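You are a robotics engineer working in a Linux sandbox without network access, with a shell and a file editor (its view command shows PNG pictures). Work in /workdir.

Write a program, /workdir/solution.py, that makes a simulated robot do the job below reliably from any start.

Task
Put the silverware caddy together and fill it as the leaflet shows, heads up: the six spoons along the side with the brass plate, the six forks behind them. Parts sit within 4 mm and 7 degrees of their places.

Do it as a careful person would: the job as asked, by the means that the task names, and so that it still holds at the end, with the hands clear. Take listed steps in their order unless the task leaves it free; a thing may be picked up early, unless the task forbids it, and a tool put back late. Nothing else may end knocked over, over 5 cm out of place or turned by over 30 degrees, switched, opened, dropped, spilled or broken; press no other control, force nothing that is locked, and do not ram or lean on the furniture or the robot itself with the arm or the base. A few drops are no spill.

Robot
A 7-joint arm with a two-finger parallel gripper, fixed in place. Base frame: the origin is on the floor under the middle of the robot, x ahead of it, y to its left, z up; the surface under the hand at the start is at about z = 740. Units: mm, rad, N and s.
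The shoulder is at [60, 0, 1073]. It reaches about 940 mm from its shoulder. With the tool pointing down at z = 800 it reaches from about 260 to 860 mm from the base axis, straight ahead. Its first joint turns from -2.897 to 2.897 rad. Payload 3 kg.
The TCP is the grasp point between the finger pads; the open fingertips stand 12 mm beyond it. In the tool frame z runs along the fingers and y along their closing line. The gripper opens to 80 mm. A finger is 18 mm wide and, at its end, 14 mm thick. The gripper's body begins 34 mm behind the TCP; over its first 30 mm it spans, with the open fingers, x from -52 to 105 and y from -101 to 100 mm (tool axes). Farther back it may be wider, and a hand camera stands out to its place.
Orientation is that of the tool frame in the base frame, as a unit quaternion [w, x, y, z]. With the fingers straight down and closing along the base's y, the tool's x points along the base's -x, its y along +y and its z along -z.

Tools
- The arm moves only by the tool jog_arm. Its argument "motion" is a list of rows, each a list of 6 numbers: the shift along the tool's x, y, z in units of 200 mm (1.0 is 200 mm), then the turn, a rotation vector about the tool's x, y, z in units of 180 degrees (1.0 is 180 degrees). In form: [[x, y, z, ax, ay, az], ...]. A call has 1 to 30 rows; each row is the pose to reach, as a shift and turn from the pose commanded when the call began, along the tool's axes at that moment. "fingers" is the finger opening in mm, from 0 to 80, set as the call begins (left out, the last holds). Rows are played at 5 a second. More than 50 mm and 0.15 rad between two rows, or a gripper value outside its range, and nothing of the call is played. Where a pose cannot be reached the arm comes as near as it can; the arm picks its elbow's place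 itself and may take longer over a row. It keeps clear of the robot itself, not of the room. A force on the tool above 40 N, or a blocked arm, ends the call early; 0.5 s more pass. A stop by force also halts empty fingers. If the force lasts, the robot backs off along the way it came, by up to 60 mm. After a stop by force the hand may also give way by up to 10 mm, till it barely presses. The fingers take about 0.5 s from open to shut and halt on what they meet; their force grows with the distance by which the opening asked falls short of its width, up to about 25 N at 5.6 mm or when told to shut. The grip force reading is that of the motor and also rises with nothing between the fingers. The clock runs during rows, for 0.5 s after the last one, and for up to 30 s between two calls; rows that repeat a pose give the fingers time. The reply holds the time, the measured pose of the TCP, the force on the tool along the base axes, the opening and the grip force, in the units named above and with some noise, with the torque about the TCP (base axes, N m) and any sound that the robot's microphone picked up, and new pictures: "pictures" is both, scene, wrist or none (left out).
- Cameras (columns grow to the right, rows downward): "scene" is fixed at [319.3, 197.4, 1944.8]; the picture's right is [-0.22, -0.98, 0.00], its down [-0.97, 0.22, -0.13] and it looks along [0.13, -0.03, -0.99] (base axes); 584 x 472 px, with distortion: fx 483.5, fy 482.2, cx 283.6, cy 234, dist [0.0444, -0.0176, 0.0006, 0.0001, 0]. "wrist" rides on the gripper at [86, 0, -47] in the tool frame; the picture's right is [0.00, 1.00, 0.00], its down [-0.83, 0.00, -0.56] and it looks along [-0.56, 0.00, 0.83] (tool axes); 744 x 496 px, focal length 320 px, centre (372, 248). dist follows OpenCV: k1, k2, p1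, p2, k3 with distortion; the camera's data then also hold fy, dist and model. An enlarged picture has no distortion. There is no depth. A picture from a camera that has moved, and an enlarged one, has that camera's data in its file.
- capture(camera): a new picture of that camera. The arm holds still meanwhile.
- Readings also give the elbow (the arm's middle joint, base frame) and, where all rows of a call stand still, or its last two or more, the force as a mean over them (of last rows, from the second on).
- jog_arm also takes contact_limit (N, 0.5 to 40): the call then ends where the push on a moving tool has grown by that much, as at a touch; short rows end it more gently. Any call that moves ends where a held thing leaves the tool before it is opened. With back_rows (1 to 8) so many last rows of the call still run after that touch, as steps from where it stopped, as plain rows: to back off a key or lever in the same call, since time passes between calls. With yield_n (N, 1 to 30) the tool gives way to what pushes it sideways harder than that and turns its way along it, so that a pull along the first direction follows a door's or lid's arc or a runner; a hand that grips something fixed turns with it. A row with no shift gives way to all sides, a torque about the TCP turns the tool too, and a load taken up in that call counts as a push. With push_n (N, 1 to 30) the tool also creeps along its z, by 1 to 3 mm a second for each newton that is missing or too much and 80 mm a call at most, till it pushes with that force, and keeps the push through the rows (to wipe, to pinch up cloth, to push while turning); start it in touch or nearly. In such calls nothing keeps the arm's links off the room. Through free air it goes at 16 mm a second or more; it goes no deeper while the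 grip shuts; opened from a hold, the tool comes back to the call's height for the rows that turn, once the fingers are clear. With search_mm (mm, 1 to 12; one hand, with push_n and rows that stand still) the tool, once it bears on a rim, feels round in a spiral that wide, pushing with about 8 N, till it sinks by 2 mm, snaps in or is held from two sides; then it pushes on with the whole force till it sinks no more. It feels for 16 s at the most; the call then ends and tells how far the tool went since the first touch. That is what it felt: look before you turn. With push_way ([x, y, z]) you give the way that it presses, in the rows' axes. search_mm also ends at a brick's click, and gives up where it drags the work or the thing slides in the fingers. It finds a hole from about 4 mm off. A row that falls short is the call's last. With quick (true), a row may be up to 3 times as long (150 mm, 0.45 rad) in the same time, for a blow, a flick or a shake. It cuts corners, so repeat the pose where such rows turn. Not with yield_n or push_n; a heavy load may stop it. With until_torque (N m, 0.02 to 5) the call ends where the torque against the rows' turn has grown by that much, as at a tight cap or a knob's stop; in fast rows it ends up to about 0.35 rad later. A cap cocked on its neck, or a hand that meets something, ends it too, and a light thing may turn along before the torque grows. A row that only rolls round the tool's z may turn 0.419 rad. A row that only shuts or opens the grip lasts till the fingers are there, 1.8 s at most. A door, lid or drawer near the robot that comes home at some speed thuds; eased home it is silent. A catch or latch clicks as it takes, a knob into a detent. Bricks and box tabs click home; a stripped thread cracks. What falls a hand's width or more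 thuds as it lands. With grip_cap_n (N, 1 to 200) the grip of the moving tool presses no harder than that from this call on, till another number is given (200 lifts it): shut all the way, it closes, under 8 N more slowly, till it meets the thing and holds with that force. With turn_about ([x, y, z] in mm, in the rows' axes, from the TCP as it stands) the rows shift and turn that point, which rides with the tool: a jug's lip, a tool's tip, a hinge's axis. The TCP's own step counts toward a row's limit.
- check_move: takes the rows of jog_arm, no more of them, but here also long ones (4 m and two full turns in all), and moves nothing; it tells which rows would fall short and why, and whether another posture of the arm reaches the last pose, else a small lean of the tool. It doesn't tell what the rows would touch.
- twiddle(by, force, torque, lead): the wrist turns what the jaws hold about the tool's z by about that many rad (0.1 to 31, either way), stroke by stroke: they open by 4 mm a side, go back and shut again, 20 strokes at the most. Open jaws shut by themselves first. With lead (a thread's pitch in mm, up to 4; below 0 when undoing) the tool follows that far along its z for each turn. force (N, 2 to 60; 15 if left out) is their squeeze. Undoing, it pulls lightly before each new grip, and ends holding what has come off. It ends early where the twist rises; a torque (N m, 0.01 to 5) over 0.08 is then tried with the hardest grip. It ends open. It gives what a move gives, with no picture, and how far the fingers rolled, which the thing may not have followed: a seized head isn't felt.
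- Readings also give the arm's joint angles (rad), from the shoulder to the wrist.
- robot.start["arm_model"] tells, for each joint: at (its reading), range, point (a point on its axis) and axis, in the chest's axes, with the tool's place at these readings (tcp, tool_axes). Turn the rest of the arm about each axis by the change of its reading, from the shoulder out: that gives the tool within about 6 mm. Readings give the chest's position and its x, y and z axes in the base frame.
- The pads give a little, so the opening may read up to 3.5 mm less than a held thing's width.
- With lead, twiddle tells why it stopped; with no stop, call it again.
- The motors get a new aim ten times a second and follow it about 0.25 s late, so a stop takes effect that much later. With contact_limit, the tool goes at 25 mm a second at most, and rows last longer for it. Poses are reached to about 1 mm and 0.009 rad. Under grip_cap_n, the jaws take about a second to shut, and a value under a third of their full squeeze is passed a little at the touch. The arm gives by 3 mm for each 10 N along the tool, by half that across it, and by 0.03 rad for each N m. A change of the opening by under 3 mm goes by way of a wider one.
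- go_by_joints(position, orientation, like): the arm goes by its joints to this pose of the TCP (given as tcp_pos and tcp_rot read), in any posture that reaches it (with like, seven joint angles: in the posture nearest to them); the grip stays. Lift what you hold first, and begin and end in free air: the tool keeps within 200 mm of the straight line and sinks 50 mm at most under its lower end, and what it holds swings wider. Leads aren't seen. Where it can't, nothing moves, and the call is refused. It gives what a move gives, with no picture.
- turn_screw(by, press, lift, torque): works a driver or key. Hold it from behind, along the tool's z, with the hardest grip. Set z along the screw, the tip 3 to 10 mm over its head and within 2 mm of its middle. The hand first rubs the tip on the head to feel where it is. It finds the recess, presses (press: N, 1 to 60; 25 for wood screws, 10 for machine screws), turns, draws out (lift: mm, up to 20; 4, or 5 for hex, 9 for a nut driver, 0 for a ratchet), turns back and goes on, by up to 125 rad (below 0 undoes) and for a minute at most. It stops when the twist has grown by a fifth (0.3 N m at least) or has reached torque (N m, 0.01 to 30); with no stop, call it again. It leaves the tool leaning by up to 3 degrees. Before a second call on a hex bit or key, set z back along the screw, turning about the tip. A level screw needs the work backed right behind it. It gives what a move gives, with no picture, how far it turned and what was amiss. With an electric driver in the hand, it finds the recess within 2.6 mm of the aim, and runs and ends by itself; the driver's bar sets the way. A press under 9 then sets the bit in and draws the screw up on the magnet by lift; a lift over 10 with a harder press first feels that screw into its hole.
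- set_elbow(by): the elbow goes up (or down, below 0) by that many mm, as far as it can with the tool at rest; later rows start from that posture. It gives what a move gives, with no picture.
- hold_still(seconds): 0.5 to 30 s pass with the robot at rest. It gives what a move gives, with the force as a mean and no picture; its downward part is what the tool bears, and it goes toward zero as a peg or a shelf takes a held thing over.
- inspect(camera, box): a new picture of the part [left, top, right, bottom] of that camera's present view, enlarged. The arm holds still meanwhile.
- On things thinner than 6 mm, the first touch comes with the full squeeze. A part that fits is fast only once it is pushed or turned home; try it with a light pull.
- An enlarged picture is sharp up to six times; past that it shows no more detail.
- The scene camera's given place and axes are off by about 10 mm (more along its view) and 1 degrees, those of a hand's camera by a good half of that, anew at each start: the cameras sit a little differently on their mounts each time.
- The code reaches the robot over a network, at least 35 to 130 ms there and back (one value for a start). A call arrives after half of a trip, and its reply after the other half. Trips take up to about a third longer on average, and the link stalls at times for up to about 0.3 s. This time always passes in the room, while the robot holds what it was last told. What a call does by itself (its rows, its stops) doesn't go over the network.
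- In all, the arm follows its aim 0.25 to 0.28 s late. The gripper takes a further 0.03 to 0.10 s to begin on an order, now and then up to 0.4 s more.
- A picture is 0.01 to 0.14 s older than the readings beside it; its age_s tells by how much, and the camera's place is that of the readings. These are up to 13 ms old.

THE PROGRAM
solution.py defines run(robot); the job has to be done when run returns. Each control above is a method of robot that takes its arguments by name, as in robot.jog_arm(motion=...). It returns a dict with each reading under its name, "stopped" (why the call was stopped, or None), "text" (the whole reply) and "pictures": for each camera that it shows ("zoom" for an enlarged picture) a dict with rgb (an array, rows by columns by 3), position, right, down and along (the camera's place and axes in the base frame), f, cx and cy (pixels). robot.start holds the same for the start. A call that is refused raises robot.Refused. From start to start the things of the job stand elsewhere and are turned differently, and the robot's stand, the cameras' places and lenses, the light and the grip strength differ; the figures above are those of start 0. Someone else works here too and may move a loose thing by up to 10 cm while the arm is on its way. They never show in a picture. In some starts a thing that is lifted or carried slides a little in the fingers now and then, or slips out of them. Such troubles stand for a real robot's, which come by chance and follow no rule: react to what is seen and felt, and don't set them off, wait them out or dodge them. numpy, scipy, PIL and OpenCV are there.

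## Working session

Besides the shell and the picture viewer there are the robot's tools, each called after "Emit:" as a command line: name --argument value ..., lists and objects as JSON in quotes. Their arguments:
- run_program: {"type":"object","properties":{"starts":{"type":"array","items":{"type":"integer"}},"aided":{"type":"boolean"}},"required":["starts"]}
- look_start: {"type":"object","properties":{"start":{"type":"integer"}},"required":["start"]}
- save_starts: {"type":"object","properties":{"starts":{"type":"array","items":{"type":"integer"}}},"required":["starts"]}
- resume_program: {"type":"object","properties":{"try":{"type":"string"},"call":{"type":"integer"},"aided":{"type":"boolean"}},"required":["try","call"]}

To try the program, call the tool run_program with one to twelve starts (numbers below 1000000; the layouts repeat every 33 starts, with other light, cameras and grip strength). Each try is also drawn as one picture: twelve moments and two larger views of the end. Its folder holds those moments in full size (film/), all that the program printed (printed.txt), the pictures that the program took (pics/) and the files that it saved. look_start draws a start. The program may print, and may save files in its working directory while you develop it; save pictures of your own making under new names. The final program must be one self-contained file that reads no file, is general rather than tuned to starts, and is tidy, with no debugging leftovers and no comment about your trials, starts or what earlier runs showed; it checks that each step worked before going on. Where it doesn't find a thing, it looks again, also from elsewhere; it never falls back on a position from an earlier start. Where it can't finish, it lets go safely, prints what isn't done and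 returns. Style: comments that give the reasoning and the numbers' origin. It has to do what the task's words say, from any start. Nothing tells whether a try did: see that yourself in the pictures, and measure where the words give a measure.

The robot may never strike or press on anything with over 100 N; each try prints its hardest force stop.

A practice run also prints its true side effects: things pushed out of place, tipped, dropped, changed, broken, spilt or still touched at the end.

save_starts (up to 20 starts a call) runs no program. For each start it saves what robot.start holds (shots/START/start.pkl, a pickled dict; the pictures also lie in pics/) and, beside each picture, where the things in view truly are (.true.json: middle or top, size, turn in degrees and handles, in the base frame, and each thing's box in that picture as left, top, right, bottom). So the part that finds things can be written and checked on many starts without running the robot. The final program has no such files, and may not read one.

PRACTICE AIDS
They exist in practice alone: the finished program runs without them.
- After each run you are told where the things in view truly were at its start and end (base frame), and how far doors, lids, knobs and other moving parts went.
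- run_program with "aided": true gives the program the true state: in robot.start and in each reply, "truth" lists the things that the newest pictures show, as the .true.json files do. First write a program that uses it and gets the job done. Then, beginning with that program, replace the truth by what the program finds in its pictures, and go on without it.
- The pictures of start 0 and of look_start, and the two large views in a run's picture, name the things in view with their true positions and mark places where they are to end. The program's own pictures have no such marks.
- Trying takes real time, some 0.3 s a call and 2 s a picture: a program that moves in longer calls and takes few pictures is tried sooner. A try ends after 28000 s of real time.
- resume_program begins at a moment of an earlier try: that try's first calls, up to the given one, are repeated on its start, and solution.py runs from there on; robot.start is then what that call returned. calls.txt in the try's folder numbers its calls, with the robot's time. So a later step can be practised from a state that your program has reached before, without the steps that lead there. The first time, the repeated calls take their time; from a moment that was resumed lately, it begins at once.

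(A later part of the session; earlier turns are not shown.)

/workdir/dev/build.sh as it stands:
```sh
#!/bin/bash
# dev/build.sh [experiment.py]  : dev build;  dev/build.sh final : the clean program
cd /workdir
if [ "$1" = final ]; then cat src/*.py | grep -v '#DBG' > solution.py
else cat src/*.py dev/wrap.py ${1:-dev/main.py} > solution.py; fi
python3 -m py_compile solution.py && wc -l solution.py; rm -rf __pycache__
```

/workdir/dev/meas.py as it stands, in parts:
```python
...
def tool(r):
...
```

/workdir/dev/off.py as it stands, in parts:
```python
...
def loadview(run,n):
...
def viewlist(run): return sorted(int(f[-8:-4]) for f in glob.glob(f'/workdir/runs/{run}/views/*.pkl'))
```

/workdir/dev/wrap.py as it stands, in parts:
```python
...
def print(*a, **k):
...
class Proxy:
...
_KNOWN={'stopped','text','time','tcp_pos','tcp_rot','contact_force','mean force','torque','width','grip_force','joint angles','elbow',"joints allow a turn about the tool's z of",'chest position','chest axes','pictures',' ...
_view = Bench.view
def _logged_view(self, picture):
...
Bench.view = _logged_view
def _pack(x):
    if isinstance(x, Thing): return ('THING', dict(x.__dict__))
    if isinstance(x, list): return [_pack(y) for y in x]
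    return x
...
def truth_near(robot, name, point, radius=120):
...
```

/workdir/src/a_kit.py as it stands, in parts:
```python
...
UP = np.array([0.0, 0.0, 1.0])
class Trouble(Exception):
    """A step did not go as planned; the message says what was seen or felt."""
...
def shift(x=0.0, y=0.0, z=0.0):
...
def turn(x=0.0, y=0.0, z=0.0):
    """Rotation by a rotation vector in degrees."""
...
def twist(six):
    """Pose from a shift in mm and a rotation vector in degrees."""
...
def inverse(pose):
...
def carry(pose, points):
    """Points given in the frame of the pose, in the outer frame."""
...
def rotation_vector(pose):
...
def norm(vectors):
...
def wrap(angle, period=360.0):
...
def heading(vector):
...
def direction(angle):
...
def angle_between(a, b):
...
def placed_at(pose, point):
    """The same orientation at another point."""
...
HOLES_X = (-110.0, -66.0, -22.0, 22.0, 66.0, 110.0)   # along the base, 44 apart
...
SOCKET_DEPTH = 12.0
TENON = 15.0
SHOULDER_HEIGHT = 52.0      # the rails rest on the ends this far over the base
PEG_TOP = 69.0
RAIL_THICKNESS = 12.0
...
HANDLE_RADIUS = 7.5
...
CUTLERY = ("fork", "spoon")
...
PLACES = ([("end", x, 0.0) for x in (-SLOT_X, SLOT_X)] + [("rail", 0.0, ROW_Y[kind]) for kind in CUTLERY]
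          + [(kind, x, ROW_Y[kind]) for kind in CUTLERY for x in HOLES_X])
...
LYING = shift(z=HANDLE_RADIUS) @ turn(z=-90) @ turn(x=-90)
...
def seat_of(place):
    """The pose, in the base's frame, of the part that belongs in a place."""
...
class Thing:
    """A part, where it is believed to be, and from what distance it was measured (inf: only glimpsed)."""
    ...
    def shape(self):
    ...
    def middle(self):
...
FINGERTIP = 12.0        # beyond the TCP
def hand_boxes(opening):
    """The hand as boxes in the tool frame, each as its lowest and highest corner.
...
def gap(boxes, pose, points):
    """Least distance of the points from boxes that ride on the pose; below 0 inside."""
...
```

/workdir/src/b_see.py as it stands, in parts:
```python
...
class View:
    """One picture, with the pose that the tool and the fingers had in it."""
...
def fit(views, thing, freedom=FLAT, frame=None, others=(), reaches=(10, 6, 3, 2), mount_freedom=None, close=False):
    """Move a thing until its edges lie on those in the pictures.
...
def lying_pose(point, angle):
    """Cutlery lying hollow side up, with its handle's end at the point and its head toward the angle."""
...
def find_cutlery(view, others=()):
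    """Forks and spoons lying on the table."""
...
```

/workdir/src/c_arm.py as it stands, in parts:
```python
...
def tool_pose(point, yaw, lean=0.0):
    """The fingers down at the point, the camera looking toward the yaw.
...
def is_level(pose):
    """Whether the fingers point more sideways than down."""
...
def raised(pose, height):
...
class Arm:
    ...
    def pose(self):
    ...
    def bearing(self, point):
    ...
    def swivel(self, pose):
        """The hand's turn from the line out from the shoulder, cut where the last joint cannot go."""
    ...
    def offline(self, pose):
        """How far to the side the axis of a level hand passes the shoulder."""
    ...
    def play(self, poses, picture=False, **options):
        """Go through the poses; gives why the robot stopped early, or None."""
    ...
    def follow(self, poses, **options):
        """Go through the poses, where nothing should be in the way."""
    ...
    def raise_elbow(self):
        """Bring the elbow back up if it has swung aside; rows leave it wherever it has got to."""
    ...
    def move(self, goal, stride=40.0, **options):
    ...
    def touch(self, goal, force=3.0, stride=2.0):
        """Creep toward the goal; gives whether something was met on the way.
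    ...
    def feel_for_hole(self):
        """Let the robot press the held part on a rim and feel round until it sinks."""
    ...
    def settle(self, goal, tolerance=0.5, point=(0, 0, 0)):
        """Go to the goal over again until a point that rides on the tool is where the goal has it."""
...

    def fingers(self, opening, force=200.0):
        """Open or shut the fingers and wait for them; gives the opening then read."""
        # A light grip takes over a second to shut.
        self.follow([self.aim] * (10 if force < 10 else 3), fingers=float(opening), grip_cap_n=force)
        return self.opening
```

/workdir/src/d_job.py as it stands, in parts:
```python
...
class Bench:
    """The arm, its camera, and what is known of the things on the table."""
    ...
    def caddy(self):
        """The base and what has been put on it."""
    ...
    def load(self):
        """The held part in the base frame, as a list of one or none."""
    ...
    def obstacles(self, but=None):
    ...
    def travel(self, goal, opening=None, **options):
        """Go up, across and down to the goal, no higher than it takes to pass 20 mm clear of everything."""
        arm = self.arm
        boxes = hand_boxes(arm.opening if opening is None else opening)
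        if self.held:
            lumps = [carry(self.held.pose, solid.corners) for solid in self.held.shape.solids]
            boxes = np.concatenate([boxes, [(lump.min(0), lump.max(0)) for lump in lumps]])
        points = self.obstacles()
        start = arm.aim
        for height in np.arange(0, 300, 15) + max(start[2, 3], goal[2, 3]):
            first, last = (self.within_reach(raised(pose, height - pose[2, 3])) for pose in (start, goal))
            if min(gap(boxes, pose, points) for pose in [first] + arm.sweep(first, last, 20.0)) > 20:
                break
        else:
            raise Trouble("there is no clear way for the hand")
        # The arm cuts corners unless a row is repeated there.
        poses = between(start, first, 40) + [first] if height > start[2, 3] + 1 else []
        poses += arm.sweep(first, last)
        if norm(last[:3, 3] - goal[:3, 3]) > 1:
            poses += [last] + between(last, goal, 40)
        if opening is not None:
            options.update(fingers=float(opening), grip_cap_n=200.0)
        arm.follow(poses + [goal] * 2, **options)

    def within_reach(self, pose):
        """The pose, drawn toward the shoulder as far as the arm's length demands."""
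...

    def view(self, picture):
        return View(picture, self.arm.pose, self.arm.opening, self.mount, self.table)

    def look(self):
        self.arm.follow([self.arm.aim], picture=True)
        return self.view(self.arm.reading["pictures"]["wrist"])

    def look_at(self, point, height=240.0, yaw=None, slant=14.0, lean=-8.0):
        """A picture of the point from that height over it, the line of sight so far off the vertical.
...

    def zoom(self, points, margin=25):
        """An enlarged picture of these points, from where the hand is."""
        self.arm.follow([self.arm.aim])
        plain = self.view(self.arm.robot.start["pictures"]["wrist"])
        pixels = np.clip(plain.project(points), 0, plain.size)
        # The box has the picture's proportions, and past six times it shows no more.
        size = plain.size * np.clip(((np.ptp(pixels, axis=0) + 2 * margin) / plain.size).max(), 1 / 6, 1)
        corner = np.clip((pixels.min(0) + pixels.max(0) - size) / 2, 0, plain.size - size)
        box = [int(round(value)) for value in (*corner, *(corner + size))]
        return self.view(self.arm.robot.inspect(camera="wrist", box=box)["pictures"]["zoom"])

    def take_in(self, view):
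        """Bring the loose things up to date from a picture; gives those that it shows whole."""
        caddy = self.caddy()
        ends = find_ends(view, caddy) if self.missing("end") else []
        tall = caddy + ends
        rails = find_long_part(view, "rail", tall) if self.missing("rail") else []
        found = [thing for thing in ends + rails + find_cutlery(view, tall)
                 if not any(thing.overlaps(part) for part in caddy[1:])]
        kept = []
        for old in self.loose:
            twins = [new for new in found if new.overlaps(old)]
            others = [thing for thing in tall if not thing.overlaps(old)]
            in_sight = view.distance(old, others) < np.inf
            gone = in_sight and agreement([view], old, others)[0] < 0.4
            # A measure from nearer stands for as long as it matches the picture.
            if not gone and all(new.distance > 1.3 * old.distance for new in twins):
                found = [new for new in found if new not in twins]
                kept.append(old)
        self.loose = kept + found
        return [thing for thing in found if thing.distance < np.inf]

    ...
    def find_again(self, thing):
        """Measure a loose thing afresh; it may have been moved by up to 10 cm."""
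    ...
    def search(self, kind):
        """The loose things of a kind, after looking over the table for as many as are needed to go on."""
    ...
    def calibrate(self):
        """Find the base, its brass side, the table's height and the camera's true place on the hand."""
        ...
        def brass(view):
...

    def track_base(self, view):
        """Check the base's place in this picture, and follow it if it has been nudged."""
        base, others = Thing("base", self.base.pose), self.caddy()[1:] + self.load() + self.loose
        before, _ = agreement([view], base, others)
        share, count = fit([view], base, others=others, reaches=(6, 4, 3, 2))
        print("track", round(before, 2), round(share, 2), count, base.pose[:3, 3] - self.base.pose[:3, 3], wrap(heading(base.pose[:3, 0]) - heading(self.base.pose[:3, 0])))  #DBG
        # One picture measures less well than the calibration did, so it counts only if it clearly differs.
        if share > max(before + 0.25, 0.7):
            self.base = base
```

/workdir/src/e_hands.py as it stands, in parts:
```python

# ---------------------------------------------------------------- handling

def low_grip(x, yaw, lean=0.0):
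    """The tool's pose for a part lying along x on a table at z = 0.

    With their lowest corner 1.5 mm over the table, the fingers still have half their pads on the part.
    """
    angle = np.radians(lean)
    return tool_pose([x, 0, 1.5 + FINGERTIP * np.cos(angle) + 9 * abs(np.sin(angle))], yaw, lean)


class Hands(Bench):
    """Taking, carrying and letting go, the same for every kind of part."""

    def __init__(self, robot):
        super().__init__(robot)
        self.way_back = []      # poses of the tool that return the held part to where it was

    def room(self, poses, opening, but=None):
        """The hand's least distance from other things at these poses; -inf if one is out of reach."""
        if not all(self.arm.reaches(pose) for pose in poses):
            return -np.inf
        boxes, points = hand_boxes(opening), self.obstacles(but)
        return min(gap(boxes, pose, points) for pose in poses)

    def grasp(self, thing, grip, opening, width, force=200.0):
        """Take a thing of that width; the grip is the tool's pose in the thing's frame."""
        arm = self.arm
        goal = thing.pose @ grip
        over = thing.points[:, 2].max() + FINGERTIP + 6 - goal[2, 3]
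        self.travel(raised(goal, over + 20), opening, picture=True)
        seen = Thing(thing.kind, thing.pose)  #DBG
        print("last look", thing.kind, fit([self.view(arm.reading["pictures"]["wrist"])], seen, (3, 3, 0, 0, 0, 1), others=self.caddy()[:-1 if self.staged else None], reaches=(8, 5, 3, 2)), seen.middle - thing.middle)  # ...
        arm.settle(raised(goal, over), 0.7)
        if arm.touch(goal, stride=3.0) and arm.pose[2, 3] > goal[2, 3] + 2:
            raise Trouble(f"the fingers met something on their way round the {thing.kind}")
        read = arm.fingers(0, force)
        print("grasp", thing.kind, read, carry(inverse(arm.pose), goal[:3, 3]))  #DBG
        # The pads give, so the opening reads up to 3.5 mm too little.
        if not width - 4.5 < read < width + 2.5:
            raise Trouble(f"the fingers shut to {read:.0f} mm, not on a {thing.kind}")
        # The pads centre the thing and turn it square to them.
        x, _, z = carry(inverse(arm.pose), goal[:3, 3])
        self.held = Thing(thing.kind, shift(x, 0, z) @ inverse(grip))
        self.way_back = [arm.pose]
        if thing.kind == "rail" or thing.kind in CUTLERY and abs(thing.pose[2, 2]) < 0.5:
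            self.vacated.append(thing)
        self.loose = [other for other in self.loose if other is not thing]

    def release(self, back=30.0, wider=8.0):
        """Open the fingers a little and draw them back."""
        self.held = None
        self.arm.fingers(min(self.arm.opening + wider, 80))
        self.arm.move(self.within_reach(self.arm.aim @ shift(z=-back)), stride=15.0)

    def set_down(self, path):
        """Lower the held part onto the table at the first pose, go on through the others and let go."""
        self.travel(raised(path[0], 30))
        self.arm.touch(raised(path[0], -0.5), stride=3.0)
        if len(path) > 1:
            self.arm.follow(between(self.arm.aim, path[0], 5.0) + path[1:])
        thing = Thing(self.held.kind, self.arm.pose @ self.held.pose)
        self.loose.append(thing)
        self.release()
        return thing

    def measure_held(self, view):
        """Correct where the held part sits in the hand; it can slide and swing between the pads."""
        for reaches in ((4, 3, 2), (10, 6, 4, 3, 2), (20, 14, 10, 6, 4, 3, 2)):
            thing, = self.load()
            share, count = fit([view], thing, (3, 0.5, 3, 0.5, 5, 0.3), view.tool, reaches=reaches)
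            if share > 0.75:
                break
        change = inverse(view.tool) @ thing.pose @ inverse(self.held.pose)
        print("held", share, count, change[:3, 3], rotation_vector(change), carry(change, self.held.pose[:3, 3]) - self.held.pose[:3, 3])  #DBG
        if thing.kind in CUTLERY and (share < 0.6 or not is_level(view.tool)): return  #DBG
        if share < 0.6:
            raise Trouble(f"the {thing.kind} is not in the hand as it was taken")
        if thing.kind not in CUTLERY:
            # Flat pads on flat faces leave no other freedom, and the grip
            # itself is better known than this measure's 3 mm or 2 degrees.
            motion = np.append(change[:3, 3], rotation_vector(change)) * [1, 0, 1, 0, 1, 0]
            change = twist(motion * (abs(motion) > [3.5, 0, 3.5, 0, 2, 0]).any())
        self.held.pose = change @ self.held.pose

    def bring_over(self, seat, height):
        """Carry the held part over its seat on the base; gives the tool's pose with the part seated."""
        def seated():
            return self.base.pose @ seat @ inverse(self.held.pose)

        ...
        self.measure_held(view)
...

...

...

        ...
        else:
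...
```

View /workdir/dev/m.png

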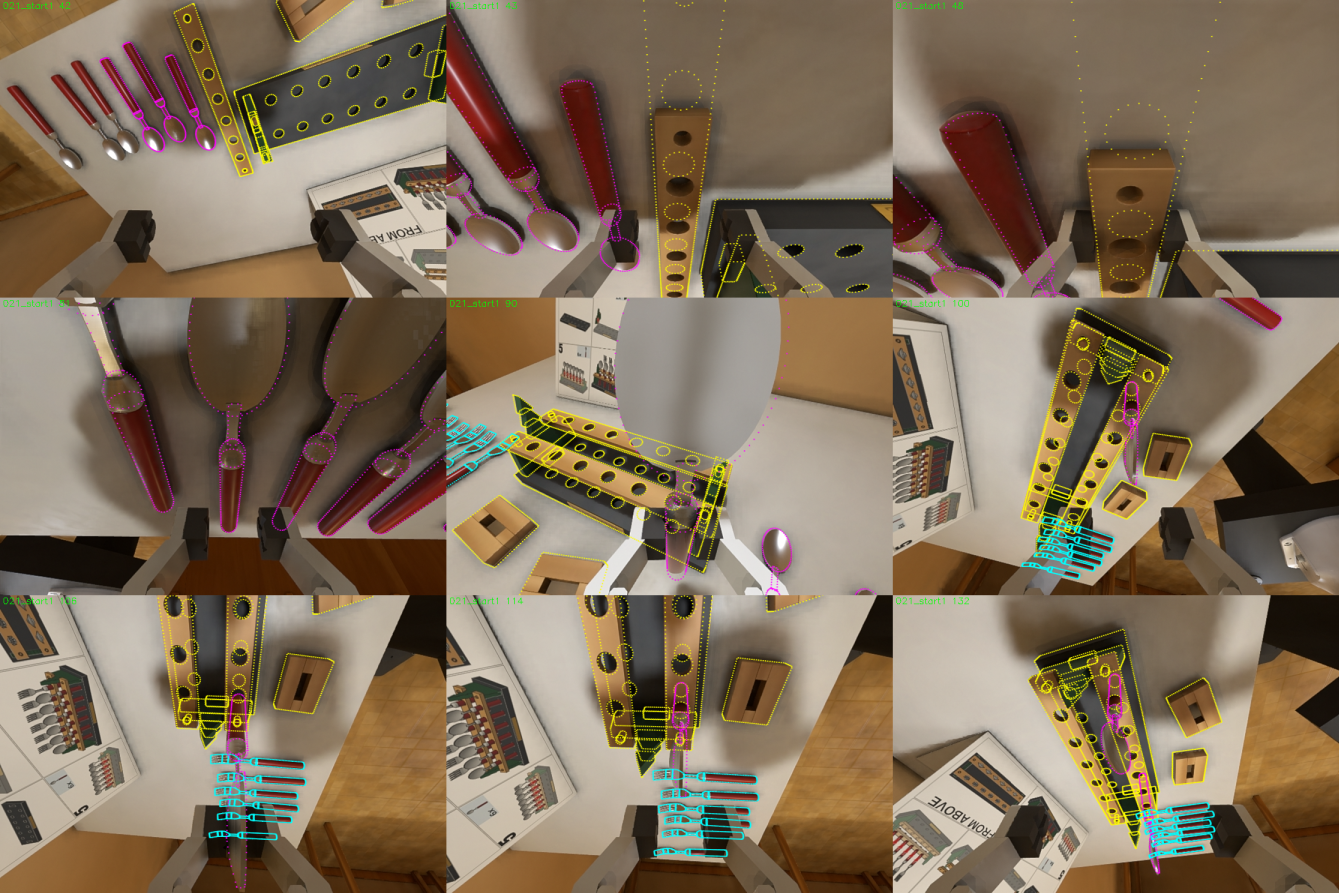

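```bash
cd /workdir; cp -r src src_021; python3 - <<'E'
import re
p='src/d_job.py'; s=open(p).read()
# drop zoom and single-picture tracking
a=s.index('    def zoom(self'); b=s.index('    def take_in(self')
s=s[:a]+s[b:]
a=s.index('    def track_base(self')
s=s[:a].rstrip('\n')+'\n'
open(p,'w').write(s)

p='src/e_hands.py'; s=open(p).read()
s=s.replace("With their lowest corner 1.5 mm over the table","With their lowest corner 2.5 mm over the table").replace("[x, 0, 1.5 + FINGERTIP","[x, 0, 2.5 + FINGERTIP")
a=s.index('class Hands(Bench):')
s=s[:a]+'''class Hands(Bench):
    """Taking, carrying and letting go, the same for every kind of part."""

    def __init__(self, robot):
        super().__init__(robot)
        self.taken = None       # the held part as it was before it was lifted

    def room(self, poses, opening, but=None):
        """The hand's least distance from other things at these poses; -inf if one is out of reach."""
        if not all(self.arm.reaches(pose) for pose in poses):
            return -np.inf
        boxes, points = hand_boxes(opening), self.obstacles(but)
        return min(gap(boxes, pose, points) for pose in poses)

    def grasp(self, thing, grip, opening, width):
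        """Take a thing of that width; the grip is the tool's pose in the thing's frame."""
        arm = self.arm
        goal = thing.pose @ grip
        over = thing.points[:, 2].max() + FINGERTIP + 6 - goal[2, 3]
        self.travel(raised(goal, over + 20), opening, picture=thing in self.loose)
        if thing in self.loose and not self.still_there(thing):
            # A fresh measure tells whether it was moved or only hard to make out.
            again = self.find_again(thing)
            if norm(again.middle - thing.middle) > 2.5 or angle_between(again.pose[:3, 0], thing.pose[:3, 0]) % 177 > 3:
                raise Trouble(f"the {thing.kind} has been moved")
            thing = again
            self.travel(raised(goal, over + 20), opening)
        arm.settle(raised(goal, over), 0.7)
        if arm.touch(goal, stride=3.0):
            if arm.pose[2, 3] > goal[2, 3] + 2:
                raise Trouble(f"the fingers met something on their way round the {thing.kind}")
            # Fingertips that bear on the table jam as they shut.
            arm.move(raised(arm.pose, 1.5))
        read = arm.fingers(0)
        print("grasp", thing.kind, read, carry(inverse(arm.pose), goal[:3, 3]))  #DBG
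        # The pads give, so the opening reads up to 3.5 mm too little.
        if not width - 4.5 < read < width + 2.5:
            raise Trouble(f"the fingers shut to {read:.0f} mm, not on a {thing.kind}")
        # The pads centre the thing and turn it square to them.
        x, _, z = carry(inverse(arm.pose), goal[:3, 3])
        self.held, self.taken = Thing(thing.kind, shift(x, 0, z) @ inverse(grip)), thing
        self.loose = [other for other in self.loose if other is not thing]

    def still_there(self, thing):
        """Whether the picture just taken shows the thing where it was measured."""
        seen = Thing(thing.kind, thing.pose)
        share, count = fit([self.last_view()], seen, (1.5, 1.5, 0, 0, 0, 0.5), others=self.caddy(),
                           reaches=(6, 4, 3, 2), close=thing.kind in CUTLERY)
        print("last look", thing.kind, share, count, seen.middle - thing.middle)  #DBG
        return share > (0.55 if thing.kind in CUTLERY else 0.75) and norm(seen.middle - thing.middle) < 3

    def release(self, back=30.0, wider=8.0):
        """Open the fingers a little and draw them back."""
        self.held = None
        self.arm.fingers(min(self.arm.opening + wider, 80))
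        self.arm.move(self.within_reach(self.arm.aim @ shift(z=-back)), stride=15.0)

    def set_down(self, pose):
        """Lower the held part to this pose on the table and let go."""
        goal = pose @ inverse(self.held.pose)
        self.travel(raised(goal, 30))
        self.arm.touch(raised(goal, -0.5), stride=3.0)
        thing = Thing(self.held.kind, self.arm.pose @ self.held.pose)
        self.loose.append(thing)
        self.release()
        return thing

    def measure_held(self):
        """Correct, from the picture just taken, where the held part sits in the hand.

        Between the pads it can only slide, and swing about their closing line.
        The pads' give allows a little of the rest.
        """
        view, kind = self.last_view(), self.held.kind
        hanging = kind in CUTLERY and not is_level(view.tool)
        down = -view.tool[2, :3]

        def attempt(slide, swing, reaches):
            thing = Thing(kind, view.tool @ shift(*slide * down) @ turn(y=swing) @ self.held.pose)
            share, count = fit([view], thing, (3, 0.6, 3, 2, 5, 0.5), view.tool, self.caddy(), reaches, close=True)
            return share * (count >= 20) - (abs(slide) + abs(swing)) / 400, thing

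        # A wide search would take the rim of the hole for the end of a hanging handle.
        tries = [attempt(0, 0, (4, 3, 2))] + [attempt(0, 0, (14, 10, 6, 4, 3, 2))] * (not hanging)
        if max(share for share, _ in tries) < (0.62 if kind in CUTLERY else 0.78):
            tries += [attempt(slide, swing, (8, 5, 3, 2)) for slide in range(0, 25, 4) for swing in range(-24, 25, 6)]
        share, thing = max(tries, key=lambda pair: pair[0])
        change = inverse(view.tool) @ thing.pose @ inverse(self.held.pose)
        print("held", kind, len(tries), share, change[:3, 3], rotation_vector(change), carry(change, self.held.pose[:3, 3]) - self.held.pose[:3, 3])  #DBG
        if share < 0.55:
            return
        if kind not in CUTLERY:
            # Flat pads on flat faces leave no other freedom, and the grip
            # itself is better known than this measure's 3 mm or 2 degrees.
            motion = np.append(change[:3, 3], rotation_vector(change)) * [1, 0, 1, 0, 1, 0]
            change = twist(motion * (abs(motion) > [2.5, 0, 2.5, 0, 1.5, 0]).any())
        self.held.pose = change @ self.held.pose

    def insert(self, seat, depth, short=lambda: -5.0):
        """Carry the held part over its seat on the base and lower it by the depth of its joint, less so many mm."""
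        def seated():
            return self.base.pose @ seat @ inverse(self.held.pose)

        for _ in range(3):
            # A level hand looks before it is over the hole, whose rim could be taken for the handle's end.
            aside = -70 * seated()[:3, 2] * [1, 1, 0] * is_level(seated())
            self.travel(shift(*aside) @ raised(seated(), depth + 18), picture=True)
            self.measure_held()
            self.arm.move(raised(seated(), depth + 18), stride=20.0)
            if self.press_home(seated(), depth, short()):
                return
            self.arm.move(placed_at(self.arm.aim, self.arm.aim[:3, 3] + (seated()[2, 3] + depth + 18 - self.arm.aim[2, 3]) * UP), stride=10.0)
        raise Trouble(f"the {self.held.kind} does not go into its seat")

    def press_home(self, goal, depth, short):
        """Lower the tool to the goal, feeling for the way in if the part lands on a rim; gives whether it got there."""
        def home():
            return arm.pose[2, 3] - goal[2, 3] < (max(short + 2.5, 7) if short > 0 else 2.5)

        arm = self.arm
        arm.settle(raised(goal, depth + 4), 0.6, self.held.pose[:3, 3])
        # 7 N slides a part down a chamfer and does not yet drag the base.
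        arm.touch(raised(goal, short), 7.0, 2.0 if depth < 20 else 3.0)
        print("stop", self.held.kind, short, arm.pose[:3, 3] - goal[:3, 3], arm.reading["torque"])  #DBG
        if not home():
            arm.feel_for_hole()
            print("search", arm.pose[:3, 3] - goal[:3, 3])  #DBG
        if arm.opening < EMPTY:
            raise Trouble(f"the {self.held.kind} slipped out of the fingers")
        return home()
'''
s=s.replace('''# ---------------------------------------------------------------- handling
''','''# ---------------------------------------------------------------- handling

EMPTY = 1.2     # fingers that read less hold nothing; the thinnest grip, on a fork's head, reads 3

''')
open(p,'w').write(s)

p='src/d_job.py'; s=open(p).read()
s=s.replace('''    def view(self, picture):
        return View(picture, self.arm.pose, self.arm.opening, self.mount, self.table)

    def look(self):
        self.arm.follow([self.arm.aim], picture=True)
        return self.view(self.arm.reading["pictures"]["wrist"])
''','''    def last_view(self):
        """The picture that came with the last move."""
        return View(self.arm.reading["pictures"]["wrist"], self.arm.pose, self.arm.opening, self.mount, self.table)

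    def look(self):
        self.arm.follow([self.arm.aim], picture=True)
        return self.last_view()
''').replace('''        return self.view(self.arm.reading["pictures"]["wrist"])

    def headroom''','''        return self.last_view()

    def headroom''')
open(p,'w').write(s)

p='src/c_arm.py'; s=open(p).read()
s=s.replace('''    def fingers(self, opening, force=200.0):
        """Open or shut the fingers and wait for them; gives the opening then read."""
        # A light grip takes over a second to shut.
        self.follow([self.aim] * (10 if force < 10 else 3), fingers=float(opening), grip_cap_n=force)
''','''    def fingers(self, opening):
        """Open or shut the fingers and wait for them; gives the opening then read."""
        self.follow([self.aim] * 3, fingers=float(opening))
''')
open(p,'w').write(s)
p='src/d_job.py'; s=open(p).read()
s=s.replace('options.update(fingers=float(opening), grip_cap_n=200.0)','options["fingers"] = float(opening)')
open(p,'w').write(s)

p='dev/wrap.py'; s=open(p).read()
a=s.index('_view = Bench.view'); b=s.index('def _pack')
s=s[:a]+'''_view = Bench.last_view
def _logged_view(self):
    v = _view(self); picture = self.arm.reading['pictures']['wrist']
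    os.makedirs('views', exist_ok=True)
    pickle.dump(dict(picture={k: picture[k] for k in ('f', 'cx', 'cy')}, png=cv2.imencode('.png', np.asarray(picture['rgb'])[..., ::-1])[1], tool=v.tool, opening=self.arm.opening, mount=self.mount, table=self.table, ncaddy=len(self.caddy()),
                     things=[(t.kind, t.pose) for t in self.things()], load=[(t.kind, t.pose) for t in self.load()], truth=self.arm.robot.truth), open('views/%04d.pkl' % _state['n'], 'wb'))
    return v
Bench.last_view = _logged_view
'''+s[b:]
open(p,'w').write(s)
E
grep -n "self.view(" src/*.py
```

```text
(no output)
```

```bash
cd /workdir; cat > src/f_job.py <<'E'


# ---------------------------------------------------------------- the job

SOCKET_TO_RAIL = SOCKET_DEPTH + SHOULDER_HEIGHT + RAIL_THICKNESS

# A head is taken by its flat faces this far from the handle's end, which keeps
# the gripper's body 5 mm over the tips of the others. There the faces lean
# toward the hollow side by so many degrees, and are so far apart.
HEAD_HEIGHT = {"fork": 167.0, "spoon": 165.0}
HEAD_SLOPE = {"fork": 11.3, "spoon": 3.1}
HEAD_THICKNESS = {"fork": 3.2, "spoon": 7.5}


def head_grips(kind):
    """The tool's two poses on the head of a standing piece, in the piece's frame."""
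    return [shift(0, 0.5, HEAD_HEIGHT[kind]) @ turn(x=HEAD_SLOPE[kind]) @ tool_pose([0, 0, 0], yaw) for yaw in (0, 180)]


def handle_grip(along, yaw=180, lean=0.0):
    """The tool's pose on the handle of a lying piece, in the piece's frame; at 180 the camera is over the head."""
    return inverse(LYING) @ low_grip(along, yaw, lean)


class Job(Hands):
    """The steps of the leaflet."""

    def __init__(self, robot):
        super().__init__(robot)
        self.hole = None        # the place where each piece of cutlery is first stood up

    def fetch(self, place, awkward=lambda thing: False):
        """Choose a loose part for the place, the handiest and nearest, and measure it afresh."""
        kind, point = place[0], carry(self.base.pose, seat_of(place)[:3, 3])
        while True:
            things = self.search(kind)
            thing = self.find_again(min(things, key=lambda thing: (awkward(thing), norm(thing.middle - point))))
            # From afar a fork may have passed for a spoon.
            if thing.kind == kind:
                return thing

    def choose(self, thing, place, grips, opening, penalty=lambda grip: 0.0):
        """The grip, and the way round in its seat, that leave the hand the most room at both ends of the trip."""
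        def merit(option):
            grip, seat = option
            poses = [thing.pose @ grip, self.base.pose @ seat @ grip]
            room = self.room(poses + [raised(pose, 50) for pose in poses], opening, thing)
            # More than 5 mm of room is no better; then the hand should turn little.
            return min(room, 5) - penalty(grip) - sum(abs(self.arm.swivel(pose) - 20) for pose in poses) / 500

        best = max(itertools.product(grips, [seat_of(place) @ turn(z=way) for way in (0, 180)]), key=merit)
        print("choose", merit(best), best[0][:3, 3], self.arm.swivel(thing.pose @ best[0]), self.arm.swivel(self.base.pose @ best[1] @ best[0]))  #DBG
        if merit(best) < -3:
            raise Trouble(f"there is no room for the hand at the {thing.kind}")
        return best

    def fit_end(self, place):
        end = self.fetch(place)
        # 90 mm up the tree, its tip stays 5 mm short of the gripper's body.
        grip, seat = self.choose(end, place, [tool_pose([0, 0, 90], yaw) for yaw in (0, 180)], 40)
        self.grasp(end, grip, 40, 12)
        self.holders.append(Thing("holder", end.pose))
        self.arm.move(raised(self.arm.aim, TENON + 12), stride=6.0)
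        self.insert(seat, TENON)
        self.release(50)
        self.confirm(place)

    def fit_rail(self, place):
        rail = self.fetch(place)
        # Off the middle the hand keeps clear of the ends, but the rail's weight then twists at the grip.
        grips = [low_grip(x, yaw) for x in range(-99, 100, 11) for yaw in (0, 180)]
        grip, seat = self.choose(rail, place, grips, 42, lambda grip: abs(grip[0, 3]) / 50)
        self.grasp(rail, grip, 42, 30)
        self.vacated.append(rail)
        self.arm.move(raised(self.arm.aim, 30), stride=10.0)
        self.insert(seat, PEG_TOP - SHOULDER_HEIGHT)
        self.release(50)
        self.confirm(place)

    def confirm(self, place):
        """See that a part is in its place."""
        thing = Thing(place[0], self.base.pose @ seat_of(place))
        view = self.look_at(thing.middle, 260.0, None, 28, 0)
        before = thing.pose  #DBG
        share, count = fit([view], thing, (1, 1, 0, 0, 0, 0.3), others=self.caddy(), reaches=(3, 2))
        print("confirm", place, share, count, (thing.pose - before)[:3, 3])  #DBG
        if share < 0.5:
            raise Trouble(f"the {thing.kind} is not to be seen in its place")
        self.fitted.append(place)

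    # ------------------------------------------------------------ cutlery

    def staging(self, kind, hole, grip):
        """How well a level hand can stand a piece in this hole, and the piece's pose on the base for that.

        The hand comes from the piece's hollow side, so turning the piece in
        its hole chooses the hand's direction.
        """
        def merit(seat):
            goal = self.base.pose @ seat @ grip
            room = self.room([raised(goal, height) for height in (10, 50, SOCKET_TO_RAIL + 15)], 24)
            return min(room, 8) + min(self.arm.offline(goal), 350) / 50

        seat = max((seat_of((kind, *hole[1:])) @ turn(z=angle) for angle in range(0, 360, 8)), key=merit)
        return merit(seat), seat

    def choose_hole(self):
        """The corner hole that suits a level hand best; of equals, the nearest."""
        def merit(hole):
            radius = self.arm.radius(carry(self.base.pose, seat_of(hole)[:3, 3]))
            return self.staging(hole[0], hole, handle_grip(90))[0] - radius / 100

        return max((place for place in PLACES if place[0] in CUTLERY and abs(place[1]) == max(HOLES_X)), key=merit)

    def lifting_grip(self, piece, but=None):
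        """The grip with which a lying piece can be stood up, or None if it lies out of reach for that.

        The fingers have to stay above the rail, so they go on the top of the
        handle; and the camera has to end up on top, so it is over the head.
        """
        for along, lean in ((90, 10), (90, 0), (85, 0)):
            pose = piece.pose @ handle_grip(along, lean=lean)
            if self.room([pose, raised(pose, 40)], 24, but or piece) > 1:
                return handle_grip(along, lean=lean)
        return None

    def bring_near(self, piece):
        """Lay a piece down on a place that has been cleared, where the hand can take it up properly.

        Leaning, and nearer to the handle's end, the hand reaches farther.
        The camera would touch the table at a lean of 22 degrees.
        """
        def ease(grip, pose):
            return min(self.room([pose @ grip, raised(pose @ grip, 40)], 24, piece), 2.5)

        options = itertools.product((80, 50, 20), (0, 180), (0, 10, 20, -15, -30))
        grips = sorted(((2 * ease(handle_grip(*option), piece.pose) - abs(option[2]) / 30 + option[0] / 60, option)
                        for option in options), reverse=True)
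        spots = []
        for old in self.vacated:
            along = heading(old.pose[:3, 0 if old.kind == "rail" else 2])
            for way in (along, along + 180):
                end = np.append(old.middle[:2], self.table + HANDLE_RADIUS) - 95 * direction(way)
                spots.append(Thing(piece.kind, lying_pose(end, way)))
        spots.sort(key=lambda spot: norm(spot.middle - piece.middle) + angle_between(spot.pose[:3, 2], piece.pose[:3, 2]))
        outline, points = np.array([[piece.shape.low, piece.shape.high]]), self.obstacles(piece)
        spots = [spot for spot in spots if gap(outline, spot.pose, points) > 10 and self.lifting_grip(spot, piece) is not None]
        for (_, option), spot in itertools.product(grips, spots):
            grip = handle_grip(*option)
            if ease(grip, piece.pose) > 0 and ease(grip, spot.pose) > 2:
                print("bring near", piece.middle, "to", spot.middle, option)  #DBG
                self.grasp(piece, grip, 24, 2 * HANDLE_RADIUS)
                self.arm.move(raised(self.arm.aim, 25), stride=10.0)
                return self.find_again(self.set_down(spot.pose))
        raise Trouble(f"the {piece.kind} cannot be brought within reach")

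    def stand_up(self, place):
        """Take a lying piece by its handle and stand it in the hole that serves for this."""
        kind = place[0]
        piece = self.fetch(place, lambda thing: self.lifting_grip(thing) is None)
        if self.lifting_grip(piece) is None:
            piece = self.bring_near(piece)
        grip = self.lifting_grip(piece)
        if grip is None:
            raise Trouble(f"there is no room for the hand at the {kind}")
        merit, seat = self.staging(kind, self.hole, grip)
        print("stand", kind, piece.middle, grip[:3, 3], merit, heading(seat[:3, 0]))  #DBG
        self.arm.raise_elbow()
        self.grasp(piece, grip, 24, 2 * HANDLE_RADIUS)
        self.vacated.append(piece)
        self.arm.move(raised(self.arm.aim, 25), stride=10.0)
        # The fingers stop 5 mm over the rail, with the handle's end well inside its socket.
        self.insert(seat, SOCKET_TO_RAIL, lambda: max(93 - carry(inverse(self.held.pose), [0, 0, 6])[2], 1))
        self.staged = kind, seat
        self.release(40)

    def move_over(self, place):
        """Take the piece that was stood up by its head, and set it in its place facing the brass."""
        arm, piece, seat = self.arm, self.caddy()[-1], seat_of(place)

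        def merit(grip):
            poses = [piece.pose @ grip, self.base.pose @ seat @ grip]
            return min(min(arm.swivel(pose) - arm.SWIVEL[0], arm.SWIVEL[1] - arm.swivel(pose)) for pose in poses)

        grip = max(head_grips(piece.kind), key=merit)
        self.grasp(piece, grip, 34, HEAD_THICKNESS[piece.kind] + 2)
        print("pinch", merit(grip), arm.reading["contact_force"], arm.reading["torque"], np.degrees(arm.reading["joint angles"]).round())  #DBG
        self.staged = None
        arm.move(raised(arm.aim, SOCKET_TO_RAIL + 18), stride=8.0)
        self.insert(seat, SOCKET_TO_RAIL, lambda: 1.0)
        self.fitted.append(place)
        self.release(45, 14)

    # ------------------------------------------------------------ the whole

    def to_do(self):
        """The places that lack their part, in the order in which they get it.

        Each row is filled toward the hole where pieces are stood up, so that
        the hand finds that corner free; the hole itself has to come last.
        """
        places = [place for place in PLACES if place not in self.fitted]
        if self.hole and all(place[0] in CUTLERY for place in places):
            places.sort(key=lambda place: (place == self.hole, place[0] != "fork", -abs(place[1] - self.hole[1])))
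        return places

    def step(self):
        """Do the next thing that the state of the caddy calls for."""
        place = self.to_do()[0]
        if self.base is None:
            self.calibrate()
        elif place[0] == "end":
            self.fit_end(place)
        elif place[0] == "rail":
            self.fit_rail(place)
        elif self.hole is None:
            self.hole = self.choose_hole()
        elif self.staged:
            self.move_over(place)
        else:
            self.stand_up(place)

    def recover(self):
        """After any trouble, get back to an empty hand in free air."""
        arm = self.arm
        arm.play([arm.aim] * 2)
        if self.held and arm.opening < EMPTY:
            # It has fallen; under the hand is the place to look first.
            kind, point = self.held.kind, np.append(arm.pose[:2, 3], self.table)
            self.held = None
            self.loose.append(Thing(kind, shift(*point) @ (LYING if kind in CUTLERY else np.eye(4))))
        if not self.held:
            self.release(40)
        elif self.held.kind in CUTLERY and self.taken.pose[2, 2] > 0.5:
            seat = inverse(self.base.pose) @ self.taken.pose
            self.insert(seat, SOCKET_TO_RAIL, lambda: 1.0)
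            self.staged = self.held.kind, seat
            self.release(45, 14)
        else:
            arm.move(self.within_reach(raised(arm.aim, 25)), stride=8.0)
            self.holders = [holder for holder in self.holders if norm(holder.pose[:3, 3] - self.taken.pose[:3, 3]) > 30]
            self.set_down(self.taken.pose)

    def work(self):
        """Take step after step; a step that fails is tried afresh, till eight in a row have failed."""
        failures, troubled = 0, False
        while self.to_do() and failures < 8:
            done = len(self.fitted)
            try:
                if troubled:
                    self.recover()
                troubled = False
                self.step()
            except (Trouble, self.arm.robot.Refused) as trouble:
                print(f"Trouble: {trouble}.")
                self.debug_trouble()  #DBG
                failures, troubled = failures + 1, True
            if len(self.fitted) > done:
                failures = 0
                self.debug_fitted()  #DBG
E
cat > dev/main.py <<'E'
def _trouble(self):
    try:
        self.arm.play([self.arm.aim], picture=True); self.last_view()
        k = self.held.kind if self.held else self.to_do()[0][0]
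        print('   truth', truth_near(self.arm.robot, k, self.arm.pose[:3, 3], 250), 'tcp', self.arm.pose[:3, 3])
    except Exception: print(traceback.format_exc())
def _fitted(self):
    t = self.caddy()[-1]
    print('FITTED', self.fitted[-1], truth_near(self.arm.robot, t.kind, t.middle, 25), t.middle, heading(self.base.pose[:3, 0]), 'real %.0f cpu %.0f' % (_time.time() - _t0, _time.process_time()))
Job.debug_trouble = _trouble; Job.debug_fitted = _fitted
def run(robot):
    global _t0; _t0 = _time.time()
    robot = Proxy(robot); b = Job(robot); _state.update(job=b, spy='truth' in robot.start)
    try:
        b.work()
        builtins.print('left:', b.to_do(), 't', _state['t'])
        for yw in (-30, 0, 30): b.look_at(carry(b.base.pose, [0, 0, 100]), 220., b.arm.bearing(b.base.middle) + yw, 40, 12)
    except Exception: print(traceback.format_exc()); builtins.print('EXC')
E
dev/build.sh; python3 - <<'E'
exec(open('/workdir/dev/off.py').read())
# finder with the new shapes, and the last look
for run in ('021_start1','021_start2','021_start11','020_start1'):
  for n in viewlist(run):
    v=loadview(run,n)
    if v.load: continue
    if abs(v.opening-24)<2 and v.tool[2,3]<830:
        t=min([t for t in v.things if t.kind in CUTLERY],key=lambda t:norm(carry(t.pose,[0,0,90])-v.tool[:3,3]))
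        o=[]
        for d in (0,5,15,-15,40,-40):
            s=Thing(t.kind,t.pose@shift(z=d)); m=s.middle; sh,c=fit([v],s,(1.5,1.5,0,0,0,.5),reaches=(6,4,3,2),close=True); o.append('%.2f/%d/%.1f'%(sh,c,norm(s.middle-m)))
        print(run,n,t.kind,*o)
for n in (79,115,144,179):
    v=loadview('021_start1',n); print([(t.kind[0],t.scores.round(2).tolist()) for t in find_cutlery(v,v.things[:5])])
E
```

```text
1626 solution.pyTraceback (most recent call last):
  File "<stdin>", line 7, in <module>
AttributeError: 'View' object has no attribute 'opening'
```

```bash
cd /workdir; sed -i 's/v.things=\[Thing(\*t) for t in d\[.things.\]\];/v.opening=d["opening"]; v.ncaddy=d.get("ncaddy",5); v.things=[Thing(*t) for t in d["things"]];/' dev/off.py; python3 - <<'E'
exec(open('/workdir/dev/off.py').read())
# finder with the new shapes, and the last look
for run in ('021_start1','021_start2','021_start11','020_start1'):
  for n in viewlist(run):
    v=loadview(run,n)
    if v.load: continue
    if abs(v.opening-24)<2 and v.tool[2,3]<830:
        t=min([t for t in v.things if t.kind in CUTLERY],key=lambda t:norm(carry(t.pose,[0,0,90])-v.tool[:3,3]))
        o=[]
        for d in (0,5,15,-15,40,-40):
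            s=Thing(t.kind,t.pose@shift(z=d)); m=s.middle; sh,c=fit([v],s,(1.5,1.5,0,0,0,.5),reaches=(6,4,3,2),close=True); o.append('%.2f/%d/%.1f'%(sh,c,norm(s.middle-m)))
        print(run,n,t.kind,*o)
for n in (79,115,144,179):
    v=loadview('021_start1',n); print([(t.kind[0],t.scores.round(2).tolist()) for t in find_cutlery(v,v.things[:5])])
E
```

```text
021_start1 81 spoon 0.83/139/0.7 0.83/139/5.2 0.40/128/1.6 0.40/156/0.7 0.42/106/0.8 0.29/152/0.5
021_start1 117 spoon 0.93/138/1.0 0.93/138/4.8 0.53/127/2.3 0.46/156/1.5 0.49/104/1.0 0.31/152/1.5
021_start1 146 spoon 0.86/142/0.9 0.86/142/5.2 0.45/128/1.3 0.41/155/2.8 0.39/109/0.9 0.30/152/0.6
021_start1 181 fork 0.70/135/1.0 0.67/133/4.3 0.42/125/2.8 0.46/142/1.1 0.36/102/0.9 0.34/151/1.2
021_start2 65 spoon 0.83/148/0.7 0.84/148/5.6 0.45/136/3.4 0.41/157/2.4 0.29/110/0.3 0.32/152/0.7
021_start2 99 spoon 0.84/148/1.2 0.84/148/6.1 0.51/138/5.1 0.39/157/0.6 0.32/112/1.2 0.30/154/0.8
021_start2 130 spoon 0.83/148/1.6 0.84/148/6.5 0.37/134/2.9 0.40/158/2.3 0.34/110/0.6 0.32/154/0.7
021_start2 158 fork 0.76/142/0.9 0.77/142/5.3 0.44/128/1.1 0.53/155/0.7 0.44/108/0.3 0.28/150/2.2
021_start11 74 spoon 0.82/141/1.2 0.80/141/6.0 0.36/132/1.2 0.38/156/3.0 0.38/106/0.6 0.28/150/0.9
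021_start11 107 spoon 0.80/142/1.4 0.82/142/6.1 0.40/130/0.7 0.37/158/0.9 0.36/106/0.2 0.26/150/0.8
021_start11 154 spoon 0.72/141/1.0 0.73/142/5.7 0.33/132/1.6 0.29/156/0.9 0.29/108/0.5 0.21/150/0.2
[('s', [0.72, 0.02, 0.02]), ('s', [0.8, 0.04, 0.03]), ('s', [0.84, 0.03, 0.03]), ('s', [0.72, 0.08, 0.01]), ('s', [0.91, 0.04, 0.01]), ('s', [0.72, 0.02, 0.02])]
[('s', [0.68, 0.25, 0.03]), ('s', [0.95, 0.05, 0.04]), ('s', [0.86, 0.07, 0.03]), ('s', [0.7, 0.1, 0.02]), ('s', [0.76, 0.04, 0.01])]
[('s', [0.94, 0.05, 0.02]), ('s', [0.81, 0.1, 0.03]), ('s', [0.66, 0.1, 0.01])]
[('f', [0.81, 0.02, 0.35]), ('f', [0.75, 0.03, 0.4]), ('f', [0.85, 0.04, 0.36]), ('f', [0.99, 0.06, 0.27]), ('f', [0.75, 0.03, 0.29]), ('s', [0.73, 0.03, 0.01])]
```

```bash
cd /workdir; sed -i 's/share > (0.55 if thing.kind in CUTLERY else 0.75)/share > (0.6 if thing.kind in CUTLERY else 0.75)/' src/e_hands.py; dev/build.sh
```

```text
1626 solution.py
```

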